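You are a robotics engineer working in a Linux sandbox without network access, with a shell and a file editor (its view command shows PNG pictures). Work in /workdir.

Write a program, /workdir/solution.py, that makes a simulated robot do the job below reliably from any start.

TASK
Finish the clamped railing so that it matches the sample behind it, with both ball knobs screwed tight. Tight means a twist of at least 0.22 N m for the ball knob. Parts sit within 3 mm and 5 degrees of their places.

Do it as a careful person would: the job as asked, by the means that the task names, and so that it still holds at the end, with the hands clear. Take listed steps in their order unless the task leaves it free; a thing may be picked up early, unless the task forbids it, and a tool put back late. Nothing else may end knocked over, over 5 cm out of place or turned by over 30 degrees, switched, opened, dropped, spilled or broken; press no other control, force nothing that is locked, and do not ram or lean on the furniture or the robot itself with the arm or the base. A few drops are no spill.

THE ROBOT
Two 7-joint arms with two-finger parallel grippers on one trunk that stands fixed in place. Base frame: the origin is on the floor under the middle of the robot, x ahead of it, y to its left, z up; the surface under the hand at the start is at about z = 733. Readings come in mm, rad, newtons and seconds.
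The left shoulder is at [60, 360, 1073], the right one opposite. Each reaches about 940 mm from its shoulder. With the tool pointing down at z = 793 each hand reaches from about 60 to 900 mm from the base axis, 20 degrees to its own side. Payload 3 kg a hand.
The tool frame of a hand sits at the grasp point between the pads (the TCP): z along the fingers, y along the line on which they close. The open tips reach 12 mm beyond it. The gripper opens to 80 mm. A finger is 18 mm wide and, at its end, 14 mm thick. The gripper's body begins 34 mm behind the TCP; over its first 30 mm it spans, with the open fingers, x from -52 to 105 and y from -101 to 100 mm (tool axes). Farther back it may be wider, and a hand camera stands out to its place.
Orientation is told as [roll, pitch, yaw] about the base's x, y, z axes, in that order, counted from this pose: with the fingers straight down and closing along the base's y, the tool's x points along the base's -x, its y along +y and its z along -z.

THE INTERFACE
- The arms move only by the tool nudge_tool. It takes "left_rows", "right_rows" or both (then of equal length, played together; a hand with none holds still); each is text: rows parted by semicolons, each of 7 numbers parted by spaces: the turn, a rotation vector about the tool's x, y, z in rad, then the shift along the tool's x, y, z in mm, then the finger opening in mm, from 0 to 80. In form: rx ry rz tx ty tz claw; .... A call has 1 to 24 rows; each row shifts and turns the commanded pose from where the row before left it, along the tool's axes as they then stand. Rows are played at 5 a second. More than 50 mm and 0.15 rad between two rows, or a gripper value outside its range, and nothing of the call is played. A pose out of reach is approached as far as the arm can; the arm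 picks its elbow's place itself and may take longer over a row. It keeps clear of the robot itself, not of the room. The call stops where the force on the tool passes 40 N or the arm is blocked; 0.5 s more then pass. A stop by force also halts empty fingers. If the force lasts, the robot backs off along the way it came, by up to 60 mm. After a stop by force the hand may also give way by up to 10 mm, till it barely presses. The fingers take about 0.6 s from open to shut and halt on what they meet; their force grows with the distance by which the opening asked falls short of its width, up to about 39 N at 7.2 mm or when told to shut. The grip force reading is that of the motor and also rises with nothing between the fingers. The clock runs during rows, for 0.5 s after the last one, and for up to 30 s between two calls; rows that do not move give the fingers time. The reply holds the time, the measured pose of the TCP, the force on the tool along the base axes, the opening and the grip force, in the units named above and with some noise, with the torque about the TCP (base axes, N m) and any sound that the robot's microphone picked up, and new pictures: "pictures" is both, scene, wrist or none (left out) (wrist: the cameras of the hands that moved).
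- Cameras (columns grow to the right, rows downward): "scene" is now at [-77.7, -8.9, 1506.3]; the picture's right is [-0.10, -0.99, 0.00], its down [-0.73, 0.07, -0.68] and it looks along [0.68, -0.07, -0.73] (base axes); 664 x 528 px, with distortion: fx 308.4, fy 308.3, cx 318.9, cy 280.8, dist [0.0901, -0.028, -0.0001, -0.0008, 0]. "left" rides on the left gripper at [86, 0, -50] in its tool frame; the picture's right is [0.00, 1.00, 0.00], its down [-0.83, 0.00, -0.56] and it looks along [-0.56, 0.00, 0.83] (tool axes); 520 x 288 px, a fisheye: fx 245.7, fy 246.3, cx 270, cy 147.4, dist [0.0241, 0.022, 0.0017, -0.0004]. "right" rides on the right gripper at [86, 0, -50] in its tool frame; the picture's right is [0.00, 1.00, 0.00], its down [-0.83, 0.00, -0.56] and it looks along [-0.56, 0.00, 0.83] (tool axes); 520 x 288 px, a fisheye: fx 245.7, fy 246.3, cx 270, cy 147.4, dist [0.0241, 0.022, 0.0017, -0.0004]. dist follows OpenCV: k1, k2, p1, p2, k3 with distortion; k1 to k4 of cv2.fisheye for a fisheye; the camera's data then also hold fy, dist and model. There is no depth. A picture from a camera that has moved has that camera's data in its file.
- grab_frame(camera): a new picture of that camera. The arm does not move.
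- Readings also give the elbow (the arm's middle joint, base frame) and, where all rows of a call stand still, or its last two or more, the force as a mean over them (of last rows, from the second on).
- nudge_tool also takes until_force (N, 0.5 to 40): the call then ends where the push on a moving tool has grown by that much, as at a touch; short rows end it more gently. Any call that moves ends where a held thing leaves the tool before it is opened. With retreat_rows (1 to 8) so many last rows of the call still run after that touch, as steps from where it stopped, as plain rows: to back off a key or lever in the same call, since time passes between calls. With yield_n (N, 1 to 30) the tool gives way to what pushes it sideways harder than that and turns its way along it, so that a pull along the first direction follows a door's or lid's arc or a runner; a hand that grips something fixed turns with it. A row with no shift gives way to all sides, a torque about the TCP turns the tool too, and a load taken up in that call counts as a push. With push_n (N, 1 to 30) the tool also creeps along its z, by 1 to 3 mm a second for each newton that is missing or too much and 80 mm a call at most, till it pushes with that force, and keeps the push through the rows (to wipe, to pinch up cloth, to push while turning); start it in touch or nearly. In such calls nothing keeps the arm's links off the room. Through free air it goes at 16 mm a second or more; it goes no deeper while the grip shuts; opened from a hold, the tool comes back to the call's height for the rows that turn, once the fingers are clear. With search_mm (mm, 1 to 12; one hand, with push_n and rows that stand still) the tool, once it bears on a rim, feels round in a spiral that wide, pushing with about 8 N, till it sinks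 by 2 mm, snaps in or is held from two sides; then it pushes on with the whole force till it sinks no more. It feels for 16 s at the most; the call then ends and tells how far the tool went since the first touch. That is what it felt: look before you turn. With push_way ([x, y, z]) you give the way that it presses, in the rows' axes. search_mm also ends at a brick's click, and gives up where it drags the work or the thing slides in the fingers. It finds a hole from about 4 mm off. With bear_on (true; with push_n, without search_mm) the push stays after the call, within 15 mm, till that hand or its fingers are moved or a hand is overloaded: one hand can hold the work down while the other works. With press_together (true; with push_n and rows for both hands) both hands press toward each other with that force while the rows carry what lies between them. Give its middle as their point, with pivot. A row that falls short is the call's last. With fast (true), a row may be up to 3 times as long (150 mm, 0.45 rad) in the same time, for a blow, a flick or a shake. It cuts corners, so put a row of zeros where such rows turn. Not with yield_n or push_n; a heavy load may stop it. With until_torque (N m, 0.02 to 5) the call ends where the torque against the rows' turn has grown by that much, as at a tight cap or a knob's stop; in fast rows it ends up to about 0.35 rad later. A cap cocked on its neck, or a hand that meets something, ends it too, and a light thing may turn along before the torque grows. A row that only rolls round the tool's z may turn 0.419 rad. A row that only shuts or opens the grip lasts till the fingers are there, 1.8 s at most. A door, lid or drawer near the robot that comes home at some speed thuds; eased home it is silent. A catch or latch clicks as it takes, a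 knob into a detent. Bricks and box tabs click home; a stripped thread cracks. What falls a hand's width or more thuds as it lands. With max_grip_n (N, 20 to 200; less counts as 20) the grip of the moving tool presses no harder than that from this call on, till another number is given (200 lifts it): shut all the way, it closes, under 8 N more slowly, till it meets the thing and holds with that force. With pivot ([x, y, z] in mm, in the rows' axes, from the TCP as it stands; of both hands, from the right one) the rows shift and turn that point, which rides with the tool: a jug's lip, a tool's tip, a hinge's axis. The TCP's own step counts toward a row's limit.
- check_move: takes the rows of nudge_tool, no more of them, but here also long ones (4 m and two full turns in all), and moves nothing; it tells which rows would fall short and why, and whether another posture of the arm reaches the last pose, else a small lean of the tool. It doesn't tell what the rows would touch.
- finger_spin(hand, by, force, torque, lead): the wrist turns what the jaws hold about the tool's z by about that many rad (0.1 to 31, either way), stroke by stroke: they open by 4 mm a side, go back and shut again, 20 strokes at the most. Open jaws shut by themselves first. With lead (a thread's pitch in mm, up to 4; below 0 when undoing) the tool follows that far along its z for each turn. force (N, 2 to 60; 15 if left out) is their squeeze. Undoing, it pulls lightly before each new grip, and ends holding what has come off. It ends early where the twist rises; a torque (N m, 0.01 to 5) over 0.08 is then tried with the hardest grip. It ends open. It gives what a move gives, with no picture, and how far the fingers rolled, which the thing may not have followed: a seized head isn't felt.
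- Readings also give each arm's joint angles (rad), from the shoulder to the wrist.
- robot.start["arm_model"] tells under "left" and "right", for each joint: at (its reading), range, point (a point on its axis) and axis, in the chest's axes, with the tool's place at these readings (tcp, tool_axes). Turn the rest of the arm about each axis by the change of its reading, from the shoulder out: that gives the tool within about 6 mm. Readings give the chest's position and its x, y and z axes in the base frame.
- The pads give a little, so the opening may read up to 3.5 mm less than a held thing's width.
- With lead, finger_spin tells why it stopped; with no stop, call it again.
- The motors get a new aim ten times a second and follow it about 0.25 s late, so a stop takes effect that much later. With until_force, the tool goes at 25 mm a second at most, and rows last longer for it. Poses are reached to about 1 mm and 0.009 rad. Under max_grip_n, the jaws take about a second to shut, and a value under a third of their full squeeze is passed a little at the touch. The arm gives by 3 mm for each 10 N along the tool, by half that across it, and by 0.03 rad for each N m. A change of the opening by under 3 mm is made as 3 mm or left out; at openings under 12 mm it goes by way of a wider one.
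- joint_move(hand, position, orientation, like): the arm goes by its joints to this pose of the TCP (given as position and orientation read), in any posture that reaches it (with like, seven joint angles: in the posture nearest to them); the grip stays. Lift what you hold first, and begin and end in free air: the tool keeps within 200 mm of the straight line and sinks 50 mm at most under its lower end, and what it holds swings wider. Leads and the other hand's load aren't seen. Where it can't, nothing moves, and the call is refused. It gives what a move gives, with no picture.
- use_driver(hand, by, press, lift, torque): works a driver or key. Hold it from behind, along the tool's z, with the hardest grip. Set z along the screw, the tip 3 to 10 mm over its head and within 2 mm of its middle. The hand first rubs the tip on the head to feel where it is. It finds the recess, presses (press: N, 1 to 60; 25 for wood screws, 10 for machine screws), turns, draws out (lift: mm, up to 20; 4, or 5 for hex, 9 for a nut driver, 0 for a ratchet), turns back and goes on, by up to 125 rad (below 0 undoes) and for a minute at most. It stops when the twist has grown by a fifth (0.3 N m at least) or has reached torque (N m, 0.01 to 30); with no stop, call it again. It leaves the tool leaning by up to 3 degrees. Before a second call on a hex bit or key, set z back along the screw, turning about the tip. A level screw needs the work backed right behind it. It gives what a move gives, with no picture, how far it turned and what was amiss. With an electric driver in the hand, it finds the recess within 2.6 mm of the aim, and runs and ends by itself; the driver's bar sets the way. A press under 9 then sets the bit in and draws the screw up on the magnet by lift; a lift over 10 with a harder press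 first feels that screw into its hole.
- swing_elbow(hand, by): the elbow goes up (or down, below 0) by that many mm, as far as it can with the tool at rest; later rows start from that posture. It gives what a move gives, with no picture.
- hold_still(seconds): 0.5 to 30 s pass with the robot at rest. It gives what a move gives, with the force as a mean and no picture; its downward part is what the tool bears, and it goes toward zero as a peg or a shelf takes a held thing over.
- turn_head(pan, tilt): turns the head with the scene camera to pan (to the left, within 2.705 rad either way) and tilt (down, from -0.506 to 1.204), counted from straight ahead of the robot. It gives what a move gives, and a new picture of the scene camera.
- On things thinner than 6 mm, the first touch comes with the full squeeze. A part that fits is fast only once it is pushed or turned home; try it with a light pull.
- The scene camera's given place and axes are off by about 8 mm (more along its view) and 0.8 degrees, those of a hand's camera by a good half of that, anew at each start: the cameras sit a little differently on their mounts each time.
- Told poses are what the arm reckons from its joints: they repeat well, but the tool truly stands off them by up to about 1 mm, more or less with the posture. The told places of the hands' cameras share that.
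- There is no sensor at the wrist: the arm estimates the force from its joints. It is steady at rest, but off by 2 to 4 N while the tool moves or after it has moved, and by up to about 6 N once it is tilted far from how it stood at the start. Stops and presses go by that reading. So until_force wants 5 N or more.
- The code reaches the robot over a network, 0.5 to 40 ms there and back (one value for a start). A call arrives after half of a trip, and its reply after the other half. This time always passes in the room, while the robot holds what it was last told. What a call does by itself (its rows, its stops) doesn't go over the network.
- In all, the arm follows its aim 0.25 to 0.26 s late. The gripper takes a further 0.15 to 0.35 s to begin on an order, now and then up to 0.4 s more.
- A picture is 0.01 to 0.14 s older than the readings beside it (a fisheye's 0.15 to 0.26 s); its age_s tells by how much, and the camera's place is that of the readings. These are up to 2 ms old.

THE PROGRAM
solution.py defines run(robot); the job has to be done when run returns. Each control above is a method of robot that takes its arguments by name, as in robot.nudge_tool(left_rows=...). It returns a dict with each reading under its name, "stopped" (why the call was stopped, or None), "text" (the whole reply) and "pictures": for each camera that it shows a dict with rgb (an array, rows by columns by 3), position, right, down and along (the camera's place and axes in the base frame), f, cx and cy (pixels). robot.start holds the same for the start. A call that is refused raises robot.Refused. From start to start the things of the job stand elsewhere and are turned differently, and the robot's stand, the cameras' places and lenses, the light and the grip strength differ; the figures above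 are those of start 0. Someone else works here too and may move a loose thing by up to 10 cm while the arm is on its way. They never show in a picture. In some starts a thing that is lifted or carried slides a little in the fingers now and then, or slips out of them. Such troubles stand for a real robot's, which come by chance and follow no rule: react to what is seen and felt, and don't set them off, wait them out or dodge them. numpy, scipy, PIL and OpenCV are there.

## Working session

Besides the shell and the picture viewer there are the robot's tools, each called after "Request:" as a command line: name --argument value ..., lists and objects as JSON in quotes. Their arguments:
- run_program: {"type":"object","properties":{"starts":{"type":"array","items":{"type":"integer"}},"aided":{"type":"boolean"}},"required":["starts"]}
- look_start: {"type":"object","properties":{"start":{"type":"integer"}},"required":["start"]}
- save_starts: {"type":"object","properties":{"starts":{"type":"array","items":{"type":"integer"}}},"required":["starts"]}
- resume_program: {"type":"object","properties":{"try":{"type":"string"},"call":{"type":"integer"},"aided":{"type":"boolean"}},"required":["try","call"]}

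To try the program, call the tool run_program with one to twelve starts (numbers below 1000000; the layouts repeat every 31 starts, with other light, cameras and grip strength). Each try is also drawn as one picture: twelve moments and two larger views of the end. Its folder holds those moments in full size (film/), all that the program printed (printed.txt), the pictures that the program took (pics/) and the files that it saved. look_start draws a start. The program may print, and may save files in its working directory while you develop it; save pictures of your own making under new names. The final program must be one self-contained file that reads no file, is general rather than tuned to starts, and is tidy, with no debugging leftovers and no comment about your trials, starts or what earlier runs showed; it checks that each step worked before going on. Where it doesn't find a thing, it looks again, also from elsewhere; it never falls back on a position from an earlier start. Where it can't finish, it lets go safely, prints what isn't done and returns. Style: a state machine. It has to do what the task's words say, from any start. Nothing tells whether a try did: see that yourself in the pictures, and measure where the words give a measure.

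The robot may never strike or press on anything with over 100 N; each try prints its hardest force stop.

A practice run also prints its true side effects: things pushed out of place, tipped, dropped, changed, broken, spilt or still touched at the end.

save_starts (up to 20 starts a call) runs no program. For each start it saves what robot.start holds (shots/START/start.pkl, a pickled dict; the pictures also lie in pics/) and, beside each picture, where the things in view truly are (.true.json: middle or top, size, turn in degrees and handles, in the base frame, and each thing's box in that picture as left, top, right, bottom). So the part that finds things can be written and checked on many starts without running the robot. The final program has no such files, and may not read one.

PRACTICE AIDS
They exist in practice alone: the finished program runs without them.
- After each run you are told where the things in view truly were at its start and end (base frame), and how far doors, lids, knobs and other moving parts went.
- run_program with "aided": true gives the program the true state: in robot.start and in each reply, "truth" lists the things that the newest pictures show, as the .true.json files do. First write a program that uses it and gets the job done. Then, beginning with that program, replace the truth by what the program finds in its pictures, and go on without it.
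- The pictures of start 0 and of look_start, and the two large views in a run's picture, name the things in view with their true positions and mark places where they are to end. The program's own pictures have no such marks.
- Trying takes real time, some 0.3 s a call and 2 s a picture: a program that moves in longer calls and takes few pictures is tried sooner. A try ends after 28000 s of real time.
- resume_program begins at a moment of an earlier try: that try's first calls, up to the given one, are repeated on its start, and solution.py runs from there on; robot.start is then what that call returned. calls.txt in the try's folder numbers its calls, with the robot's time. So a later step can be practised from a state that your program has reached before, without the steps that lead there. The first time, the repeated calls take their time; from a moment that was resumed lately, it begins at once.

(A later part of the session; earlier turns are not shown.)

```bash
cd /workdir/dev; cat src/04*.py src/05*.py
```

```text
# ---------------------------------------------------------------- finding things

def tint_at(views, points, colour):
    """How much some points show a colour, in each view; and in which views they can be seen."""
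    shown, seen = [], []
    for view in views:
        pixels, inside = view.project(points)
        shown.append(view.sample(pixels, view.tinted(colour)))
        seen.append(inside)
    return np.array(shown), np.array(seen)


def distinct_best(poses, scores, count, apart):
    best = []
    for k in np.argsort(-scores)[:4000]:
        if all(np.linalg.norm(place(poses[k]) - place(other)) > apart for other in best):
            best.append(poses[k])
        if len(best) == count:
            break
    return best


def likely_poses(views, poses, inside, outside, colour, count):
    """The poses at which some points of a thing show its colour most, and points beside it least."""
    shown, seen = tint_at(views, carried(poses, np.concatenate([inside, outside])), colour)
    mean = (shown * seen).sum(0) / (seen.sum(0) + 0.2)
    return distinct_best(poses, mean[:, :len(inside)].mean(1) - mean[:, len(inside):].mean(1), count, 25)


def crosswise_poses(xs, ys, height):
    x, y, yaw = grid(xs, ys, np.radians(np.arange(60, 121, 6))).T
    return pose(np.stack([x, y, 0 * x + height], 1), yawed(yaw))


FRAME_INSIDE = np.concatenate([grid(np.arange(-140, 141, 56), [0], [-8]), grid([-POST_X, POST_X], [0], [30, 80, 130])])
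FRAME_OUTSIDE = np.concatenate([grid([-215, -140, 140, 215], [0], [70, 125]), grid([-120, 0, 120], [45], [-FRAME_FOOT])])


def find_frame(view):
    """The frame's pose in a picture of the whole table, or None."""
    height = TABLE + FRAME_FOOT
    poses = crosswise_poses(np.arange(500, 900, 12), np.arange(-600, 601, 12), height)
    fits = [fit_shape(FRAME, guess, [view], [], level_prior(height), (20, 14, 9, 6))
            for guess in likely_poses([view], poses, FRAME_INSIDE, FRAME_OUTSIDE, "brown", 5)]
    best = max(fits, key=lambda fit: fit.support)
    return best.pose if best.support > 0.55 and best.count > 100 else None


def find_sample(views, frame):
    """The pose of the finished railing that stands behind the frame, or None."""
    height = TABLE + SAMPLE_FOOT
    x, y, _ = place(frame)
    poses = crosswise_poses(x + np.arange(130, 450, 12), y + np.arange(-350, 351, 12), height)
    inside = np.concatenate([FRAME_INSIDE, grid(np.arange(-160, 161, 64), [0], [163]), grid([-POST_X, POST_X], [0], [204])])
    outside = np.concatenate([grid([-222, -145, 145, 222], [0], [80, 115]), grid([-120, 0, 120], [0], [205])])
    fits = [fit_shape(SAMPLE, guess, views, [Thing(FRAME, frame)], level_prior(height, give=2), (18, 12, 7, 4))
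            for guess in likely_poses(views[:1], poses, inside, outside, "brown", 3)]
    best = max(fits, key=lambda fit: fit.support)
    return best.pose if best.support > 0.45 else None


def read_sample(views, sample, boxes):
    """The shape of the sample's baluster in each slot and whether its foot is down; None if unclear."""
    def share(points, colour):
        shown, seen = tint_at(views, points, colour)
        weights = np.array([inside * ~hidden(view.eye, points, joined(boxes, view.robot_boxes)) / view.mm_per_pixel(points) ** 2
                            * (abs(unit(view.eye - points[0]) @ sample[:3, 0]) < 0.6) for view, inside in zip(views, seen)])
        return (shown * weights).sum() / weights.sum() if weights.sum() > 0.2 else np.nan

    pattern = []
    for x in SLOT_X:
        middle = carried(sample, grid([x], [0], np.arange(40, 101, 10)))
        brown, teal = share(middle, "brown"), share(middle, "teal")
        low, high = (share(carried(sample, grid([x - 12.5, x + 12.5], [0], 75 + s + np.arange(-8, 9, 4))), "brown") for s in (-31, 31))
        if teal > brown + 0.3:
            pattern.append((BOBBIN, True))
        elif brown > teal + 0.3 and abs(low - high) > 0.2:
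            pattern.append((VASE, low > high))
        else:
            return None
    return pattern


def settle(shape, guess, views, others, reaches=(12, 7, 4, 2.5)):
    """Fits a loose part: as resting on the table, unless its edges show that it is propped up or tilted."""
    free = fit_shape(shape, guess, views, others, near_prior(guess, 15, 0.3), reaches)
    if shape in LYING and abs(guess[2, 2]) < 0.7:
        height, rise = LYING[shape]
    else:
        height, rise = STANDING.get(shape, guess[2, 3] - TABLE), 1
    level = fit_shape(shape, guess if free.support < 0.6 else free.pose, views, others, level_prior(TABLE + height, rise), reaches[1:])
    sunk = carried(free.pose, shape.cloud)[:, 2].min() < TABLE - 2.5
    return level if sunk or level.count >= 0.93 * free.count else free


class TableMap:
    """The colours that some views show just above the table, without the things already known."""
    CELL, HEIGHT = 3.0, TABLE + 16

    def __init__(self, views, centre, known):
        self.views, self.corner = views, centre[:2] - [450, 660]
        self.size = (290, 440)
        points = grid(*[self.corner[k] + self.CELL * np.arange(self.size[k]) for k in (0, 1)], [self.HEIGHT])
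        self.points = points.reshape(*self.size, 3)
        self.tints, self.weights = {colour: [] for colour in CHROMA}, []
        for view in views:
            pixels, seen = view.project(self.points)
            for colour, maps in self.tints.items():
                maps.append(view.sample(pixels, view.tinted(colour)))
            steepness = unit(view.eye - self.points)[..., 2]
            self.weights.append((seen * ramp(steepness, 0.2, 0.7) / view.mm_per_pixel(self.points)).astype(np.float32))
            self.blank(view, self.weights[-1], carried(view.robot_boxes[0], view.robot_boxes[1][:, None] * grid(*[(-1, 1)] * 3)))
        for thing in known:
            self.explain(thing)

    def blank(self, view, weights, pieces):
        eye = view.eye
        for corners in pieces:
            if corners[:, 2].min() < eye[2] - 10:
                stretch = (eye[2] - self.HEIGHT) / np.maximum(eye[2] - corners[:, 2:], 10)
                cells = (eye[:2] + (corners[:, :2] - eye[:2]) * stretch - self.corner) / self.CELL
                hull = cv2.convexHull(np.round(cells[:, ::-1]).astype(np.int32))
                cv2.fillConvexPoly(weights, hull, 0)
                cv2.polylines(weights, [hull], True, 0, 2)

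    def explain(self, thing):
        for view, weights in zip(self.views, self.weights):
            self.blank(view, weights, [carried(thing.pose, piece.corners) for piece in thing.shape.pieces])

    def evidence(self, colour):
        """From -1 where the views deny a thing of this colour to 1 where they all show one; 0 if unseen."""
        total = sum(self.weights)
        shown = sum(w * t for w, t in zip(self.weights, self.tints[colour]))
        return (2 * shown / (shown + 2.5 * (total - shown) + 1e-6) - 1) * total / (total + 0.05)

    def guesses(self, shape, colour, lying, count):
        """The resting poses at which a shape covers most of a colour and has least of it round it."""
        evidence, best, best_yaw = self.evidence(colour), np.full(self.size, -np.inf), np.zeros(self.size)
        radius = int(np.abs(shape.skin).max() / self.CELL) + 6
        yaws = [0] if shape is KNOB else np.radians(np.arange(0, 360, 6) if shape is VASE else np.arange(0, 180, 4))
        for yaw in yaws:
            body, at = np.zeros((2 * radius + 1,) * 2, np.float32), resting(shape, 0, 0, yaw, lying)
            for piece in shape.pieces:
                if piece.colour == colour:
                    cells = carried(at, piece.corners)[:, 1::-1] / self.CELL + radius
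                    cv2.fillConvexPoly(body, cv2.convexHull(np.round(cells).astype(np.int32)), 1)
            ring = cv2.dilate(body, np.ones((9, 9))) - cv2.dilate(body, np.ones((3, 3)))
            score = cv2.filter2D(evidence, -1, body / body.sum() - 0.5 * ring / ring.sum(), borderType=cv2.BORDER_CONSTANT)
            best_yaw[score > best], best = yaw, np.maximum(best, score)
        near = np.flatnonzero(best > 0.15)
        if not len(near):
            return []
        x, y, _ = self.points.reshape(-1, 3)[near].T
        return distinct_best(resting(shape, x, y, best_yaw.ravel()[near], lying), best.ravel()[near], count, 30)

    def standing_guesses(self, colour, height, count, known):
        """Places where a baluster of this colour may stand with its middle at a height."""
        feet = self.points[::2, ::2] * [1, 1, 0] + height * UP
        shown, seen = tint_at(self.views, feet[:, :, None] + grid([0], [0], [-55, -22, 0, 22, 65]), colour)
        score = ((shown * seen).sum(0) / (seen.sum(0) + 0.5)).mean(-1)
        score -= 1.5 * cv2.GaussianBlur(score, (0, 0), 6)
        boxes, halves = solids(known)
        taken = (np.abs(carried(inverse(boxes), feet.reshape(-1, 3))) < halves[:, None] + 15).all(-1).any(0)
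        return distinct_best(pose(feet.reshape(-1, 3)), np.where(taken, -1, score.ravel()), count, 30)


def overlaps(shape, at, things):
    """Whether the core of a part at this pose would lie inside other things."""
    boxes, halves = solids(things)
    inner = carried(inverse(boxes), carried(at, place(shape.middles)))
    return (np.abs(inner) < halves[:, None] - 3).all(-1).any(0).mean() > 0.2


def trusted(fit):
    return fit.support > 0.55 and fit.count >= 25


def guesses_for(shape, table, known):
    """Poses at which to try a shape, in each way in which it can rest."""
    colour = shape.pieces[-1].colour
    guesses = table.guesses(shape, colour, shape in (VASE, BOBBIN), 3)
    if shape is BOBBIN:
        return table.standing_guesses(colour, TABLE + STANDING[BOBBIN], 3, known) + guesses
    if shape is VASE:
        return guesses + [pose(place(g), yawed(np.pi) @ axes(g)) for g in guesses]
    if shape is KNOB:
        return guesses + [resting(KNOB, *place(g)[:2], yaw, True) for g in guesses[:2] for yaw in np.arange(6) * np.pi / 3]
    return guesses


def nearest_views(views, position, count=7):
    return sorted(views, key=lambda view: np.linalg.norm(view.eye - position) + 1e4 * (not view.project(position)[1]))[:count]


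def find_parts(views, frame, known, wanted):
    """Finds things of the wanted shapes on the table, the plainest first."""
    table, found, wanted = TableMap(views, place(frame), known), [], list(wanted)
    for least, shape in itertools.product((0.75, 0.55, 0.55), (BOBBIN, LONG_RACK, SHORT_RACK, RAIL, KNOB, VASE)):
        while shape in wanted:
            fits = []
            for guess in guesses_for(shape, table, known + found):
                fit = settle(shape, guess, nearest_views(views, place(guess)), known + found)
                if trusted(fit) and fit.support > least and not overlaps(shape, fit.pose, known + found):
                    fits.append(fit)
                    if shape not in (VASE, KNOB) or fit.support > 0.85:
                        break
            if not fits:
                break
            found.append(Thing(shape, max(fits, key=lambda fit: fit.support).pose))
            table.explain(found[-1])
            wanted.remove(shape)
    return found
# ---------------------------------------------------------------- room to move in

LINK_GAP = 6.0


class Terrain:
    """The heights of things over the table, once for each of several margins round them."""
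    MARGINS = np.array([1, 2.5, 4, 7, 12, 20, 35])
    CORNER, CELLS = np.array([200, -1000]), np.array([1000, 1900])

    def __init__(self, things):
        self.boxes = solids(things)
        self.heights = np.full((len(self.MARGINS), *self.CELLS), 15, np.uint16)
        ring = yawed(np.linspace(0, 2 * np.pi, 16, endpoint=False))[:, :2, 0]
        corners = [carried(t.pose, piece.corners) for t in things for piece in t.shape.pieces]
        for points in sorted(corners, key=lambda c: c[:, 2].max()):
            foot = cv2.convexHull((points[:, :2] - self.CORNER).astype(np.float32))
            for margin, layer in zip(self.MARGINS, self.heights):
                wide = (foot + (margin - 0.5) * ring).reshape(-1, 2)[:, ::-1]
                height = 10 * max(points[:, 2].max() - TABLE + margin, 1.5)
                cv2.fillConvexPoly(layer, cv2.convexHull(np.round(wide * 8).astype(np.int32)), height, shift=3)

    def room(self, clouds):
        """The widest margin that each cloud of points keeps from the things; 0 where it touches."""
        cells = np.clip(np.round(clouds[..., :2] - self.CORNER).astype(np.int32), 0, self.CELLS - 1)
        index = (cells[..., 0] * self.CELLS[1] + cells[..., 1]).reshape(-1, clouds.shape[-2])
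        heights = 10 * (clouds[..., 2] - TABLE).reshape(index.shape)
        room, left = np.zeros(len(index)), np.arange(len(index))
        for margin, layer in zip(self.MARGINS, self.heights):
            left = left[(heights[left] > layer.ravel()[index[left]]).all(1)]
            room[left] = margin
        return room.reshape(clouds.shape[:-2])

    def link_room(self, links):
        """How far the balls that stand for an arm's links keep from the things and the table."""
        room = links[..., 2] - TABLE
        for box, half in zip(*self.boxes):
            if box[2, 3] + np.abs(box[2, :3]) @ half > links[..., 2].min(initial=np.inf) - 100:
                outside = np.maximum(np.abs((links - place(box)) @ axes(box)) - half, 0)
                room = np.minimum(room, np.linalg.norm(outside, axis=-1))
        return (room - Arm.BALLS[:, -1]).min(-1)


# ---------------------------------------------------------------- an arm

class Arm:
    """Predicts the postures that the arm takes when its tool is led along a path."""
    NEUTRAL = np.array([0, -0.2, 0, 2.2, 0, 1.15, 0])
    STRETCHED_ELBOW = 0.62
    # Offsets from the wrist toward the elbow, the bulge of the forearm, the tool's axis and its tip; radius.
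    BALLS = np.array([(384, 0, 0, 0, 65), (300, 0, 0, 0, 62), (230, 0, 0, 0, 60), (170, 25, 0, 0, 58), (110, 65, 0, 0, 48),
                      (55, 82, 0, 0, 46), (0, 85, 0, 0, 54), (0, 40, 0, 0, 52), (0, 0, 0, 0, 52), (0, 0, 44, 0, 50),
                      (0, 0, 88, -40, 48), (0, 0, 88, 10, 50), (0, 0, 88, 60, 48)])

    def __init__(self, model, chest):
        self.zero, self.limits = np.array(model["at"]), np.array(model["range"])
        self.limits[3, 0] = self.STRETCHED_ELBOW
        self.points = carried(chest, np.array(model["point"]))
        self.axes = unit(np.array(model["axis"]) @ axes(chest).T)
        self.tool = chest @ pose(model["tcp"], np.array(model["tool_axes"]).T)
        self.skews = np.cross(np.eye(3), self.axes[:, None])
        self.shoulder = self.points[0]
        self.neutral = np.append(self.NEUTRAL[:6], self.limits[6].mean())
        tool, _, joint_axes = self.forward(self.neutral[None])
        self.middle_yaw = np.arctan2(-tool[0, 1, 0], -tool[0, 0, 0])
        self.yaw_signs = np.sign(joint_axes[0, [0, 6], 2])

    def forward(self, joints):
        """Tool poses, and a point on and the direction of each joint's axis."""
        rotation, shift = np.tile(np.eye(3), (len(joints), 1, 1)), np.zeros((len(joints), 3))
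        points, directions = np.empty((2, len(joints), 7, 3))
        angles = (joints - self.zero).T[:, :, None, None]
        for k, (skew, sine, cosine) in enumerate(zip(self.skews, np.sin(angles), np.cos(angles))):
            points[:, k], directions[:, k] = rotation @ self.points[k] + shift, rotation @ self.axes[k]
            rotation = rotation @ (np.eye(3) + sine * skew + (1 - cosine) * (skew @ skew))
            shift = points[:, k] - rotation @ self.points[k]
        return pose(shift, rotation) @ self.tool, points, directions

    def approach(self, joints, goals, rounds):
        """Least joint motion toward the goal poses; also gives how far off they remain, in mm."""
        for _ in range(rounds):
            tools, points, directions = self.forward(joints)
            twist = np.cross(axes(tools), axes(goals), axis=1).sum(2) / 2
            error = np.concatenate([(place(goals) - place(tools)) / 1000, twist], 1)
            slopes = np.concatenate([np.cross(directions, place(tools)[:, None] - points) / 1000, directions], 2)
            damped = np.swapaxes(slopes, 1, 2) @ slopes + 2e-5 * np.eye(6)
            step = (slopes @ np.linalg.solve(damped, error[..., None]))[..., 0]
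            joints = joints + step / np.maximum(1, np.abs(step).max(1, keepdims=True) / 0.35)
        return joints, np.linalg.norm(error * [1000, 1000, 1000, 200, 200, 200], axis=1)

    def slack(self, joints):
        return np.minimum(joints - self.limits[:, 0], self.limits[:, 1] - joints).min(-1)

    def links(self, joints):
        """The middles of the balls that stand for the forearm and the wrist."""
        tools, points, directions = self.forward(joints)
        wrist, tip, side = points[:, 5], tools[:, :3, 2], np.sign(self.shoulder[1])
        ways = [side * directions[:, 4], -side * directions[:, 5], unit(np.cross(tip, np.cross(place(tools) - wrist, tip))), tip]
        return wrist[:, None] + self.BALLS[:, :4] @ np.stack(ways, 1)

    def bearing(self, positions):
        return np.arctan2(positions[..., 1] - self.shoulder[1], positions[..., 0] - self.shoulder[0])

    def course(self, tools):
        """Poses as position, lean from straight down, and yaw within the wrist's range."""
        lean = shortest_turn(-UP, tools[..., :3, 2])
        level = turn(-lean) @ axes(tools)
        middle = self.middle_yaw + self.bearing(place(tools))
        yaw = middle + wrapped(np.arctan2(-level[..., 1, 0], -level[..., 0, 0]) - middle)
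        return np.concatenate([place(tools), lean[..., :2], yaw[..., None]], -1)

    def rough_yaw(self, joints, course):
        """The tool's yaw as the wrist's joints tell it, which says on which side of its range the wrist is."""
        return self.middle_yaw + self.bearing(course) + self.yaw_signs[1] * (joints[6] - self.neutral[6] + joints[4])

    @staticmethod
    def poses(course):
        lean = np.concatenate([course[..., 3:5], 0 * course[..., :1]], -1)
        return pose(course[..., :3], turn(lean) @ yawed(course[..., 5]) @ TOOL_DOWN)

    def drawn_in(self, course, height):
        """About the same yaw with the tool straight down at an easy reach, where it can roll freely."""
        out = course[..., :2] - self.shoulder[:2]
        easy = course.copy()
        easy[..., :2] = self.shoulder[:2] + unit(out) * np.clip(np.linalg.norm(out, axis=-1, keepdims=True), 400, 620)
        middle = self.middle_yaw + self.bearing(course)
        easy[..., 2], easy[..., 3:5], easy[..., 5] = height, 0, np.clip(course[..., 5], middle - 2.6, middle + 2.6)
        return easy

    def solve(self, tools):
        """Postures for poses, as reached from the neutral one, and their slack (below 0: out of reach)."""
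        goal = self.course(tools)
        easy, bearing = self.drawn_in(goal, 1000), self.bearing(goal)
        joints = np.tile(self.neutral, (len(goal), 1))
        joints[:, [0, 6]] += self.yaw_signs * np.stack([bearing, easy[:, 5] - bearing - self.middle_yaw], 1)
        for share in np.linspace(0, 1, 7):
            joints, _ = self.approach(joints, self.poses(easy + share * (goal - easy)), 2)
        joints, miss = self.approach(joints, tools, 4)
        return joints, np.where(miss < 1, self.slack(joints), -1)

    def follow(self, joints, path):
        """The postures along a path, or None where the arm cannot keep to it."""
        least, postures = min(0.02, self.slack(joints) - 0.03), [joints[None]]
        for goal in path:
            posture, miss = self.approach(postures[-1], goal[None], 3)
            if miss[0] > 3 or self.slack(posture[0]) < least or np.abs(posture - postures[-1]).max() > 0.5:
                return None
            postures.append(posture)
        return np.concatenate(postures[1:])


def steps_along(corners, stride, twist):
    """A course through some corners, cut into steps of at most stride mm and twist rad."""
    steps = []
    for a, b in zip(corners, corners[1:]):
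        spin = np.linalg.norm(b[3:5] - a[3:5]) + abs(b[5] - a[5])
        count = int(np.ceil(max(np.linalg.norm(b[:3] - a[:3]) / stride, spin / twist)))
        steps += [a + (b - a) * k / count for k in range(1, count + 1)]
    return np.array(steps or corners[-1:])


def clear_of_arm(links, tools, other_arm):
    """Whether an arm's links and hand keep away from the points along the other arm."""
    own = np.concatenate([links, carried(tools, np.array([[0, -60, -60], [0, 60, -60], [60, 0, -40]]))], 1)
    return np.linalg.norm(own[:, :, None] - other_arm, axis=-1).min((1, 2)) > 170


def find_route(arm, joints, start, goal, cloud, terrain, other_arm, pace):
    """The shortest of some ways up, over and down that the arm can follow with room all round."""
    first, last = arm.course(start), arm.course(goal)
    first[5] += 2 * np.pi * np.round((arm.rough_yaw(joints, first) - first[5]) / (2 * np.pi))
    lowest = max(first[2], last[2])

    def raised(course, height):
        return np.concatenate([course[:2], [max(height, course[2])], course[3:]])

    ways = [[first, last]]
    for height in [lowest, lowest + 40] + [h for h in (920, 1000, 1070, 1130, 1200) if h > lowest + 60]:
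        for up, down in itertools.product((height, first[2] + 40, 0), (height, last[2] + 40, 0)):
            ends = raised(first, min(up, height)), raised(last, min(down, height))
            easy = arm.drawn_in(first, height), arm.drawn_in(last, height)
            ways += [[first, ends[0], *middle, ends[1], last] for middle in ([], easy[:1], easy[1:], easy)]
    distinct = {np.round(steps_along(way, 60, 0.3), 1).tobytes(): way for way in ways}
    fallback = None
    for way in sorted(distinct.values(), key=lambda way: len(steps_along(way, 20, 0.06))):
        fine = steps_along(way, 16, 0.08)
        passing = np.minimum(*(np.abs((fine - end) * [1, 1, 0, 200, 200, 200]).max(1) for end in (first, last)))
        clouds = carried(arm.poses(fine), cloud)
        room = np.minimum(terrain.room(clouds), clouds[..., 2].min(1) - TABLE)
        if (room < np.minimum(7, passing / 4 - 1)).any():
            continue
        roomy = (room >= np.minimum(20, passing / 4 - 1)).all()
        if fallback is not None and not roomy:
            continue
        path = arm.poses(steps_along(way, *pace))
        postures = arm.follow(joints, path)
        if postures is None:
            continue
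        links = arm.links(postures)
        if (terrain.link_room(links) > LINK_GAP).all() and clear_of_arm(links, path, other_arm)[len(path) // 8:].all():
            if roomy:
                return path
            fallback = path
    return fallback
```

```bash
cd /workdir/dev; cat src/06*.py
```

```text
# ---------------------------------------------------------------- ways to grip a part

@dataclass(eq=False)
class Grip:
    """The tool's pose in a part's axes, the width between the pads, and how much this grip is liked."""
    tool: np.ndarray
    width: float
    merit: float
    pitch: float
    along: float
    skew: float = 0.0


def skewing(along, skew):
    """A turn of a lying part about the upright through a place on its axis."""
    return pose(along * UP, turn([skew, 0, 0])) @ pose(-along * UP)


def clear_of_body(shape, tool):
    points = carried(inverse(tool), shape.edges[:, 0])
    return not ((points > HAND_BODY[:, :1] - 3) & (points < HAND_BODY[:, 1:] + 3)).all(-1).any()


def grips_on(shape, choices, back=2.0, turns=(0, 180), skews=(0,), to_shape=np.eye(4)):
    """Grips at places along a part's axis, pitched toward its foot, that keep the hand off the part."""
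    grips = []
    for (along, degrees, merit), spin, skew in itertools.product(choices, np.radians(turns), np.radians(skews)):
        pitch = np.radians(degrees)
        square = pose(along * UP, turn([0, -np.pi / 2 - pitch, 0]) @ yawed(np.pi + spin)) @ pose(-back * UP)
        tool = to_shape @ skewing(along, skew) @ square
        if clear_of_body(shape, tool):
            points = carried(inverse(tool), shape.edges[:, 0])
            between = points[(np.abs(points[:, 0]) < 10.5) & (points[:, 2] < 12), 1]
            tool = tool @ pose([0, (between.min() + between.max()) / 2, 0])
            grips.append(Grip(tool, np.ptp(between), merit - back / 15 - abs(skew), pitch, along, skew))
    return grips


def baluster_grips(shape, places):
    """The usual grips on a baluster; for where it lies hemmed in, shallow ones and skew ones that may turn it."""
    crosswise = [(along, degrees, merit - abs(degrees) / 100) for along, merit in places for degrees in range(-30, 31, 15)]
    usual = grips_on(shape, crosswise + [(71, 45, 0), (-71, -45, -0.5), (71, 60, 0), (71, 75, 0), (71, 90, 0.2)])
    steep = [choice for choice in crosswise if abs(choice[1]) < 20]
    return usual, grips_on(shape, crosswise, 6.0), grips_on(shape, steep, 5.0, skews=(-32, -20, 20, 32))


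GRIPS, SPARE_GRIPS, SKEW_GRIPS = {}, {}, {}
GRIPS[VASE], SPARE_GRIPS[VASE], SKEW_GRIPS[VASE] = baluster_grips(VASE, [(-31, 0.3), (0, 0), (36, 0), (71, -0.3), (-71, -0.3)])
GRIPS[BOBBIN], SPARE_GRIPS[BOBBIN], SKEW_GRIPS[BOBBIN] = baluster_grips(BOBBIN, [(0, 0.3), (42, 0), (71, -0.3)])
RIGHTING_GRIPS = grips_on(KNOB, [(0, 65, 0.3)], turns=[0]) + grips_on(KNOB, [(0, 35, 0.3)], turns=[180])
GRIPS[KNOB] = grips_on(KNOB, [(0, degrees, degrees / 180) for degrees in (50, 75, 90)]) + RIGHTING_GRIPS
SPARE_GRIPS[KNOB] = [grip for back in (2.0, 6.0) for grip in grips_on(
    KNOB, [(0, degrees, -1) for degrees in range(-22, 45, 11)], back, range(0, 360, 30))]
GRIPS[RAIL] = grips_on(RAIL, [(along, degrees, -abs(along) / 60 - abs(degrees) / 40)
                              for along in range(-60, 61, 20) for degrees in (0, -10, 10, -20, 20, -30, 30)],
                       to_shape=pose(rotation=np.array([[0, 0, 1], [0, -1, 0], [1, 0, 0]])))
SAME_POSES = {BOBBIN: [pose(), pose(rotation=turn([np.pi, 0, 0]))], RAIL: [pose(), pose(rotation=yawed(np.pi))]}
GAPS = (2.5, 4, 7, 12)


@dataclass(eq=False)
class Press(Grip):
    """Shut fingertips set on a lying baluster.

    track is how far it can roll under them, and lead how far they gain on it for each mm that it rolls.
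    """
    track: float = 0.0
    lead: float = 1.0
    drags: bool = False


def presses_on(shape, places):
    """The farther the fingers lean, the squarer they have to stand to the baluster; a neck gives most hold for a drag."""
    down, presses = pose(rotation=turn([0, -np.pi / 2, 0])), []
    for (along, radius), (yaw, pitch) in itertools.product(places, grid(np.arange(24) * np.pi / 12, np.arange(-3, 4) / 4)):
        neck, askew, across = radius < 10, abs(np.sin(2 * yaw)), abs(np.cos(yaw))
        if abs(pitch) < (0.8 if askew < 0.1 and neck else 0.6 if askew < 0.6 else 0.3):
            tip = pose([radius, 0, along], turn([yaw, 0, 0]) @ turn([0, pitch, 0])) @ down
            tool = tip @ pose([9 * np.sign(np.round(tip[0, 0], 3)), 0, -12])
            track = 6.5 + 10 * across if pitch else 10 + 6 * across
            presses.append(Press(tool, 0, neck / 2 - abs(pitch) * (1 + askew), pitch, along, 0, track,
                                 0.6 if neck else 1, neck or (across < 0.3 and radius > 13)))
    return [press for press in presses if clear_of_body(shape, press.tool)]


PRESSES = {VASE: presses_on(VASE, [(-31, 17), (37, 7.5), (68, 13)]), BOBBIN: presses_on(BOBBIN, [(0, 14), (42, 8), (-42, 8)])}


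def fitting_grips(seat):
    """The grips with which a part can be put into its seat."""
    grips, up = GRIPS[seat.shape], seat.local[2, 2]
    if seat.shape is KNOB:
        return [g for g in grips if g.pitch > 1.5]
    return grips if seat.shape is RAIL else [g for g in grips if up * g.along > 60 and up * g.pitch > 0.5]


def upright(at):
    return np.abs(at[..., 2, 2]) > 0.8


def rolls(part):
    return part.shape in PRESSES and not upright(part.pose)


def spun_level(at):
    """A round part's pose, spun about its axis till its x axis points as far up as it can."""
    return at @ pose(rotation=yawed(np.arctan2(at[..., 2, 1], at[..., 2, 0])))


def spins(shape, at, coarse=False):
    """The turns about its axis by which a grip on a part can be shifted."""
    if not shape.round:
        degrees = [0]
    elif upright(at).all():
        degrees = np.arange(0, 360, 45 if coarse else 10)
    else:
        degrees = [0] if coarse else np.arange(-30, 31, 6)
    return pose(rotation=yawed(np.radians(degrees)))


def off_table(tools):
    """Draws tools back along their fingers, by a few mm at most, till the tips clear the table."""
    tips = carried(tools, grid([-9, 9], [-30, 30], [12]))[..., 2].min(-1)
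    back = np.clip((TABLE + 3.5 - tips) / np.maximum(-tools[..., 2, 2], 0.3), 0, 6)
    return shifted(tools, -back[..., None] * tools[..., :3, 2])


def way_out(tools):
    """The steepest way up in the plane of the pads."""
    return unit(UP - tools[..., :3, 1] * tools[..., 2, 1, None])


def footprint(shape, poses):
    """A part's points, brought down to where anything that stands beside it is met."""
    return carried(poses, shape.cloud) * [1, 1, 0] + (TABLE + 12) * UP


@dataclass
class Hold:
    """A hand at a grip on a part."""
    hand: str
    grip: Grip
    part_pose: np.ndarray
    tool: np.ndarray
    opening: float
    score: float


GOOD, FAIR = 1.0, 0.5


def best_score(holds):
    return max((hold.score for hold in holds), default=-np.inf)


class Planner:
    """Finds holds on parts, and free spots on the table from which a part can be fitted."""
    MOST_FAILURES = 3

    def __init__(self, arms):
        self.arms, self.failed = arms, []

    @staticmethod
    def ease(tools, width, terrain):
        """How far hands may be off before they touch anything, and the opening that allows most."""
        ease, opening = np.zeros(len(tools)), np.zeros(len(tools))
        left = np.flatnonzero((tools[:, 2, 2] < -0.45) & (terrain.room(carried(tools, finger_cloud(width + 5))) > 0))
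        body = carried(tools[left], BODY_CLOUD)
        body_room = np.minimum(terrain.room(body), 2 * (body[..., 2].min(1, initial=np.inf) - TABLE - 2))
        for gap in np.minimum(GAPS, (80 - width) / 2):
            fingers = terrain.room(carried(tools[left], finger_cloud(width + 2 * gap)))
            room = np.minimum(np.minimum(fingers, body_room), gap)
            better = room > ease[left]
            ease[left[better]], opening[left[better]] = room[better], width + 2 * gap
        return ease, opening

    def rate(self, hand, tools, ease, terrain, lift):
        """Scores for tool poses that the arm reaches, also lift mm higher; minus infinity for the others."""
        arm, scores = self.arms[hand], np.full(len(tools), -np.inf)
        ease = np.minimum(ease, terrain.room(carried(tools, BUMPS[hand])))
        left = np.flatnonzero((ease > 0) & (np.linalg.norm(place(tools) - arm.shoulder, axis=1) < 1000))
        if len(left):
            joints, slack = arm.solve(tools[left])
            above, miss = arm.approach(joints, shifted(tools[left], lift * UP), 4)
            slack = np.where(miss < 1, np.minimum(slack, arm.slack(above)), -1)
            room = terrain.link_room(arm.links(joints)) - LINK_GAP
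            good = (slack > 0.04) & (room > 2)
            merit = (np.log(ease[left]) + 0.7 * np.log(np.clip(slack, 0.01, 0.4) / 0.4) + 0.5 * np.log(np.clip(room, 1, 25) / 25)
                     - np.abs(tools[left, 2, 1]) - 0.1 * np.abs(joints[:, [2, 4, 6]]).sum(1))
            scores[left[good]] = merit[good]
        failures = sum(np.abs((tools - tool) * [50, 50, 50, 1]).max((1, 2)) < 20 for who, tool in self.failed if who == hand)
        return np.where(failures < self.MOST_FAILURES, scores - 0.8 * failures, -np.inf)

    def holds(self, shape, at, terrain, grips=None, hands=HANDS, each=1):
        """The best hold or holds of each hand with each grip on a part at a pose, best first."""
        starts = at @ np.array(SAME_POSES.get(shape, [pose()]))
        starts = spun_level(starts) if shape.round else starts
        grips = GRIPS[shape] if grips is None else grips
        poses = (starts[:, None] @ spins(shape, at)).reshape(-1, 4, 4)
        tools = off_table(poses @ np.array([grip.tool for grip in grips])[:, None])
        ease, opening = np.swapaxes([self.ease(t, grip.width, terrain) for t, grip in zip(tools, grips)], 0, 1)
        holds = []
        for hand in hands:
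            scores = self.rate(hand, tools.reshape(-1, 4, 4), ease.ravel(), terrain, 35).reshape(ease.shape)
            holds += [Hold(hand, grip, poses[k], tools[g, k], opening[g, k], scores[g, k] + grip.merit)
                      for g, grip in enumerate(grips) for k in np.argsort(-scores[g])[:each] if scores[g, k] > -np.inf]
        return sorted(holds, key=lambda hold: -hold.score)

    def best_at(self, hold, shape, spots, terrain):
        """The best score of a hold's hand and grip on a part at each of some spots."""
        turns = spins(shape, spots, coarse=True)
        tools = off_table(spots[:, None] @ turns @ hold.grip.tool).reshape(-1, 4, 4)
        ease = self.ease(tools, hold.grip.width, terrain)[0]
        return self.rate(hold.hand, tools, ease * (ease >= 4), terrain, 35).reshape(len(spots), -1).max(1)

    def picks(self, part, terrain):
        """The holds on a loose part; the spare ones too where the usual ones are poor."""
        holds = self.holds(part.shape, part.pose, terrain)
        if best_score(holds) < GOOD and part.shape in SPARE_GRIPS and not upright(part.pose):
            holds += self.holds(part.shape, part.pose, terrain, SPARE_GRIPS[part.shape])
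        return sorted(holds, key=lambda hold: -hold.score)

    def all_picks(self, part, terrain):
        """The picks on a loose part; where they are poor, also skew ones, best with room for the part to turn square."""
        holds = self.picks(part, terrain)
        if best_score(holds) <= FAIR and rolls(part):
            for hold in self.holds(part.shape, part.pose, terrain, SKEW_GRIPS[part.shape]):
                square = footprint(part.shape, hold.part_pose @ skewing(hold.grip.along, hold.grip.skew))
                holds.append(hold if terrain.room(square) else replace(hold, score=hold.score - 0.7))
        return sorted(holds, key=lambda hold: -hold.score)

    @staticmethod
    def free_spots(shape, lying, frame, terrain):
        """Resting poses on the table before the frame, with room round the part; and that room."""
        yaws = range(0, 360, 30) if lying else [0] if shape is KNOB else [-30, -15, 0, 15, 30, 150, 165, 180, 195, 210]
        x, y, yaw = grid(np.arange(-400, 401, 40), np.arange(80, 340, 30), np.radians(yaws)).T
        spots = frame @ shifted(resting(shape, x, y, yaw, lying), -place(frame)[2] * UP)
        clouds = footprint(shape, spots)
        room = terrain.room(clouds)
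        local = carried(inverse(frame), clouds)
        free = (room >= 20) & (np.abs(local[..., 0]).max(1) < 470) & (local[..., 1].max(1) < 350)
        return spots[free], room[free]

    def stations(self, part, lying, holds, fits, frame, terrain):
        """Pairs of a hold and a spot to put the part with it, best where one of the fits takes it up again."""
        spots, room = self.free_spots(part.shape, lying, frame, terrain)
        if not len(spots):
            return []
        later = np.max([self.best_at(fit, part.shape, spots, terrain) + fit.score for fit in fits] + [0 * room - 20], axis=0)
        later += np.log(room) - np.linalg.norm(place(spots) - place(part.pose), axis=1) / 600
        options, useful = [], []
        for hold in (hold for hold in holds if useful.count(hold.hand) < 4):
            near = np.linalg.norm(place(spots)[:, :2] - self.arms[hold.hand].shoulder[:2], axis=1) < 800
            best = np.argsort(np.where(near, -later, np.inf))[:200]
            scores = self.best_at(hold, part.shape, spots[best], terrain) + later[best] + 3 * hold.score
            options += [(scores[k], hold, spots[best[k]]) for k in np.argsort(-scores)[:12] if scores[k] > -np.inf]
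            useful += [hold.hand] * bool(scores.max() > -np.inf)
        return [option[1:] for option in sorted(options, key=lambda option: -option[0])]

    def way_stations(self, part, holds, fits, frame, terrain):
        """Stations for a part; a toppled knob that no hold stands up is laid where another does."""
        found = self.stations(part, part.shape in PRESSES, holds, fits, frame, terrain)
        if found or part.shape is not KNOB:
            return found
        righting = [Hold(hand, grip, part.pose, grip.tool, 80, 0) for hand in HANDS for grip in RIGHTING_GRIPS]
        return self.stations(part, True, holds, righting, frame, terrain)


class Shoving:
    """Plans how fingertips that press on a lying baluster bring it to a better place.

    The baluster slides lengthwise with them, and rolls crosswise by half of their way.
    Its places are cells, counted in steps along and across it.
    """
    CELL, SPAN, COSTS = np.array([[12], [6]]), np.array([26, 14]), np.array([0.04, 0.09])

    def __init__(self, planner, part, terrain):
        self.planner, self.part, self.terrain, self.grips = planner, part, terrain, PRESSES[part.shape]
        self.tools = spun_level(part.pose) @ np.array([grip.tool for grip in self.grips])
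        across = unit(np.cross(part.pose[:3, 2], UP))
        self.ways = self.CELL * np.array([np.cross(UP, across), across])
        self.tracks, self.drags = np.array([(press.track, press.drags) for press in self.grips]).T
        self.jam, self.presses = functools.cache(self.jam), functools.cache(self.presses)

    def moved(self, cell):
        return shifted(self.part.pose, cell @ self.ways)

    def jam(self, cell):
        """How many of the baluster's points would be close to other things."""
        return (self.terrain.room(footprint(self.part.shape, self.moved(cell))[:, None]) < 2.5).sum()

    def presses(self, cell):
        """The score of each hand with each press when the fingertips are at a cell."""
        tools = shifted(self.tools, cell @ self.ways)
        ease = np.minimum(self.terrain.room(carried(tools, np.concatenate([finger_cloud(0), BODY_CLOUD]))), 12)
        scores = np.array([self.planner.rate(hand, tools, ease * (ease > 1), self.terrain, 35) for hand in HANDS])
        return scores + [grip.merit for grip in self.grips]

    def along(self, path):
        """The fingertips' cells as the baluster goes through some cells in one stroke, and the presses' scores."""
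        rolled = path[:, 1] - (path[:, 1].max() + path[:, 1].min()) / 2
        cells = path + rolled[:, None] * [0, 1]
        scores = np.min([self.presses(tuple(cell)) for cell in cells], axis=0)
        able = (self.tracks >= np.ptp(rolled) * self.CELL[1]) & (self.drags >= min(np.ptp(path[:, 0]), 1))
        return cells, np.where(able, scores, -np.inf)

    def paths(self, least):
        """Chains of cells to where the best pick scores over least, the most worthwhile first."""
        queue, done = [(0.0, True, ((0, 0),))], set()
        while queue:
            cost, going_on, path = heapq.heappop(queue)
            cell = path[-1]
            if not going_on:
                yield np.array(path)
            elif cell not in done:
                done.add(cell)
                score = best_score(self.planner.picks(Thing(self.part.shape, self.moved(cell)), self.terrain))
                if score > least and any(cell):
                    heapq.heappush(queue, (cost + 2 * max(GOOD + 0.5 - score, 0), False, path))
                for step in itertools.product((-1, 0, 1), repeat=2):
                    beside = (cell[0] + step[0], cell[1] + step[1])
                    if beside not in done and (np.abs(beside) <= self.SPAN).all() and self.jam(beside) <= self.jam(cell):
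                        press = self.along(np.array([cell, beside]))[1].max()
                        if press > -np.inf:
                            toil = np.abs(step) @ self.COSTS * (1 + max(GOOD - press, 0) / 2)
                            heapq.heappush(queue, (cost + toil, True, path + (beside,)))

    def strokes(self, path):
        """Holds that go along all of a path, each with the fingers' way from there and the baluster's shift.

        Flat fingertips start short of the baluster's top; an edge, which would squeeze it out there, starts on it.
        """
        cells, scores = self.along(path)
        for h, k in zip(*np.unravel_index(np.argsort(-scores, axis=None)[:10], scores.shape)):
            if scores[h, k] > -np.inf:
                press = self.grips[k]
                start = shifted(self.tools[k], cells[0] @ self.ways * (press.track >= 10))
                yield (Hold(HANDS[h], press, self.part.pose, start, 0, scores[h, k]),
                       path[1:] * [1, 1 + press.lead] @ self.ways, path[-1] @ self.ways)

    def first_strokes(self, least):
        """The strokes with which a way to a better place can begin, the best ways and the longest strokes first."""
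        tried = set()
        for path in itertools.islice(self.paths(least), 12):
            for count in range(min(len(path), 9), 1, -1):
                if path[:count].tobytes() not in tried:
                    tried.add(path[:count].tobytes())
                    yield from self.strokes(path[:count])
```

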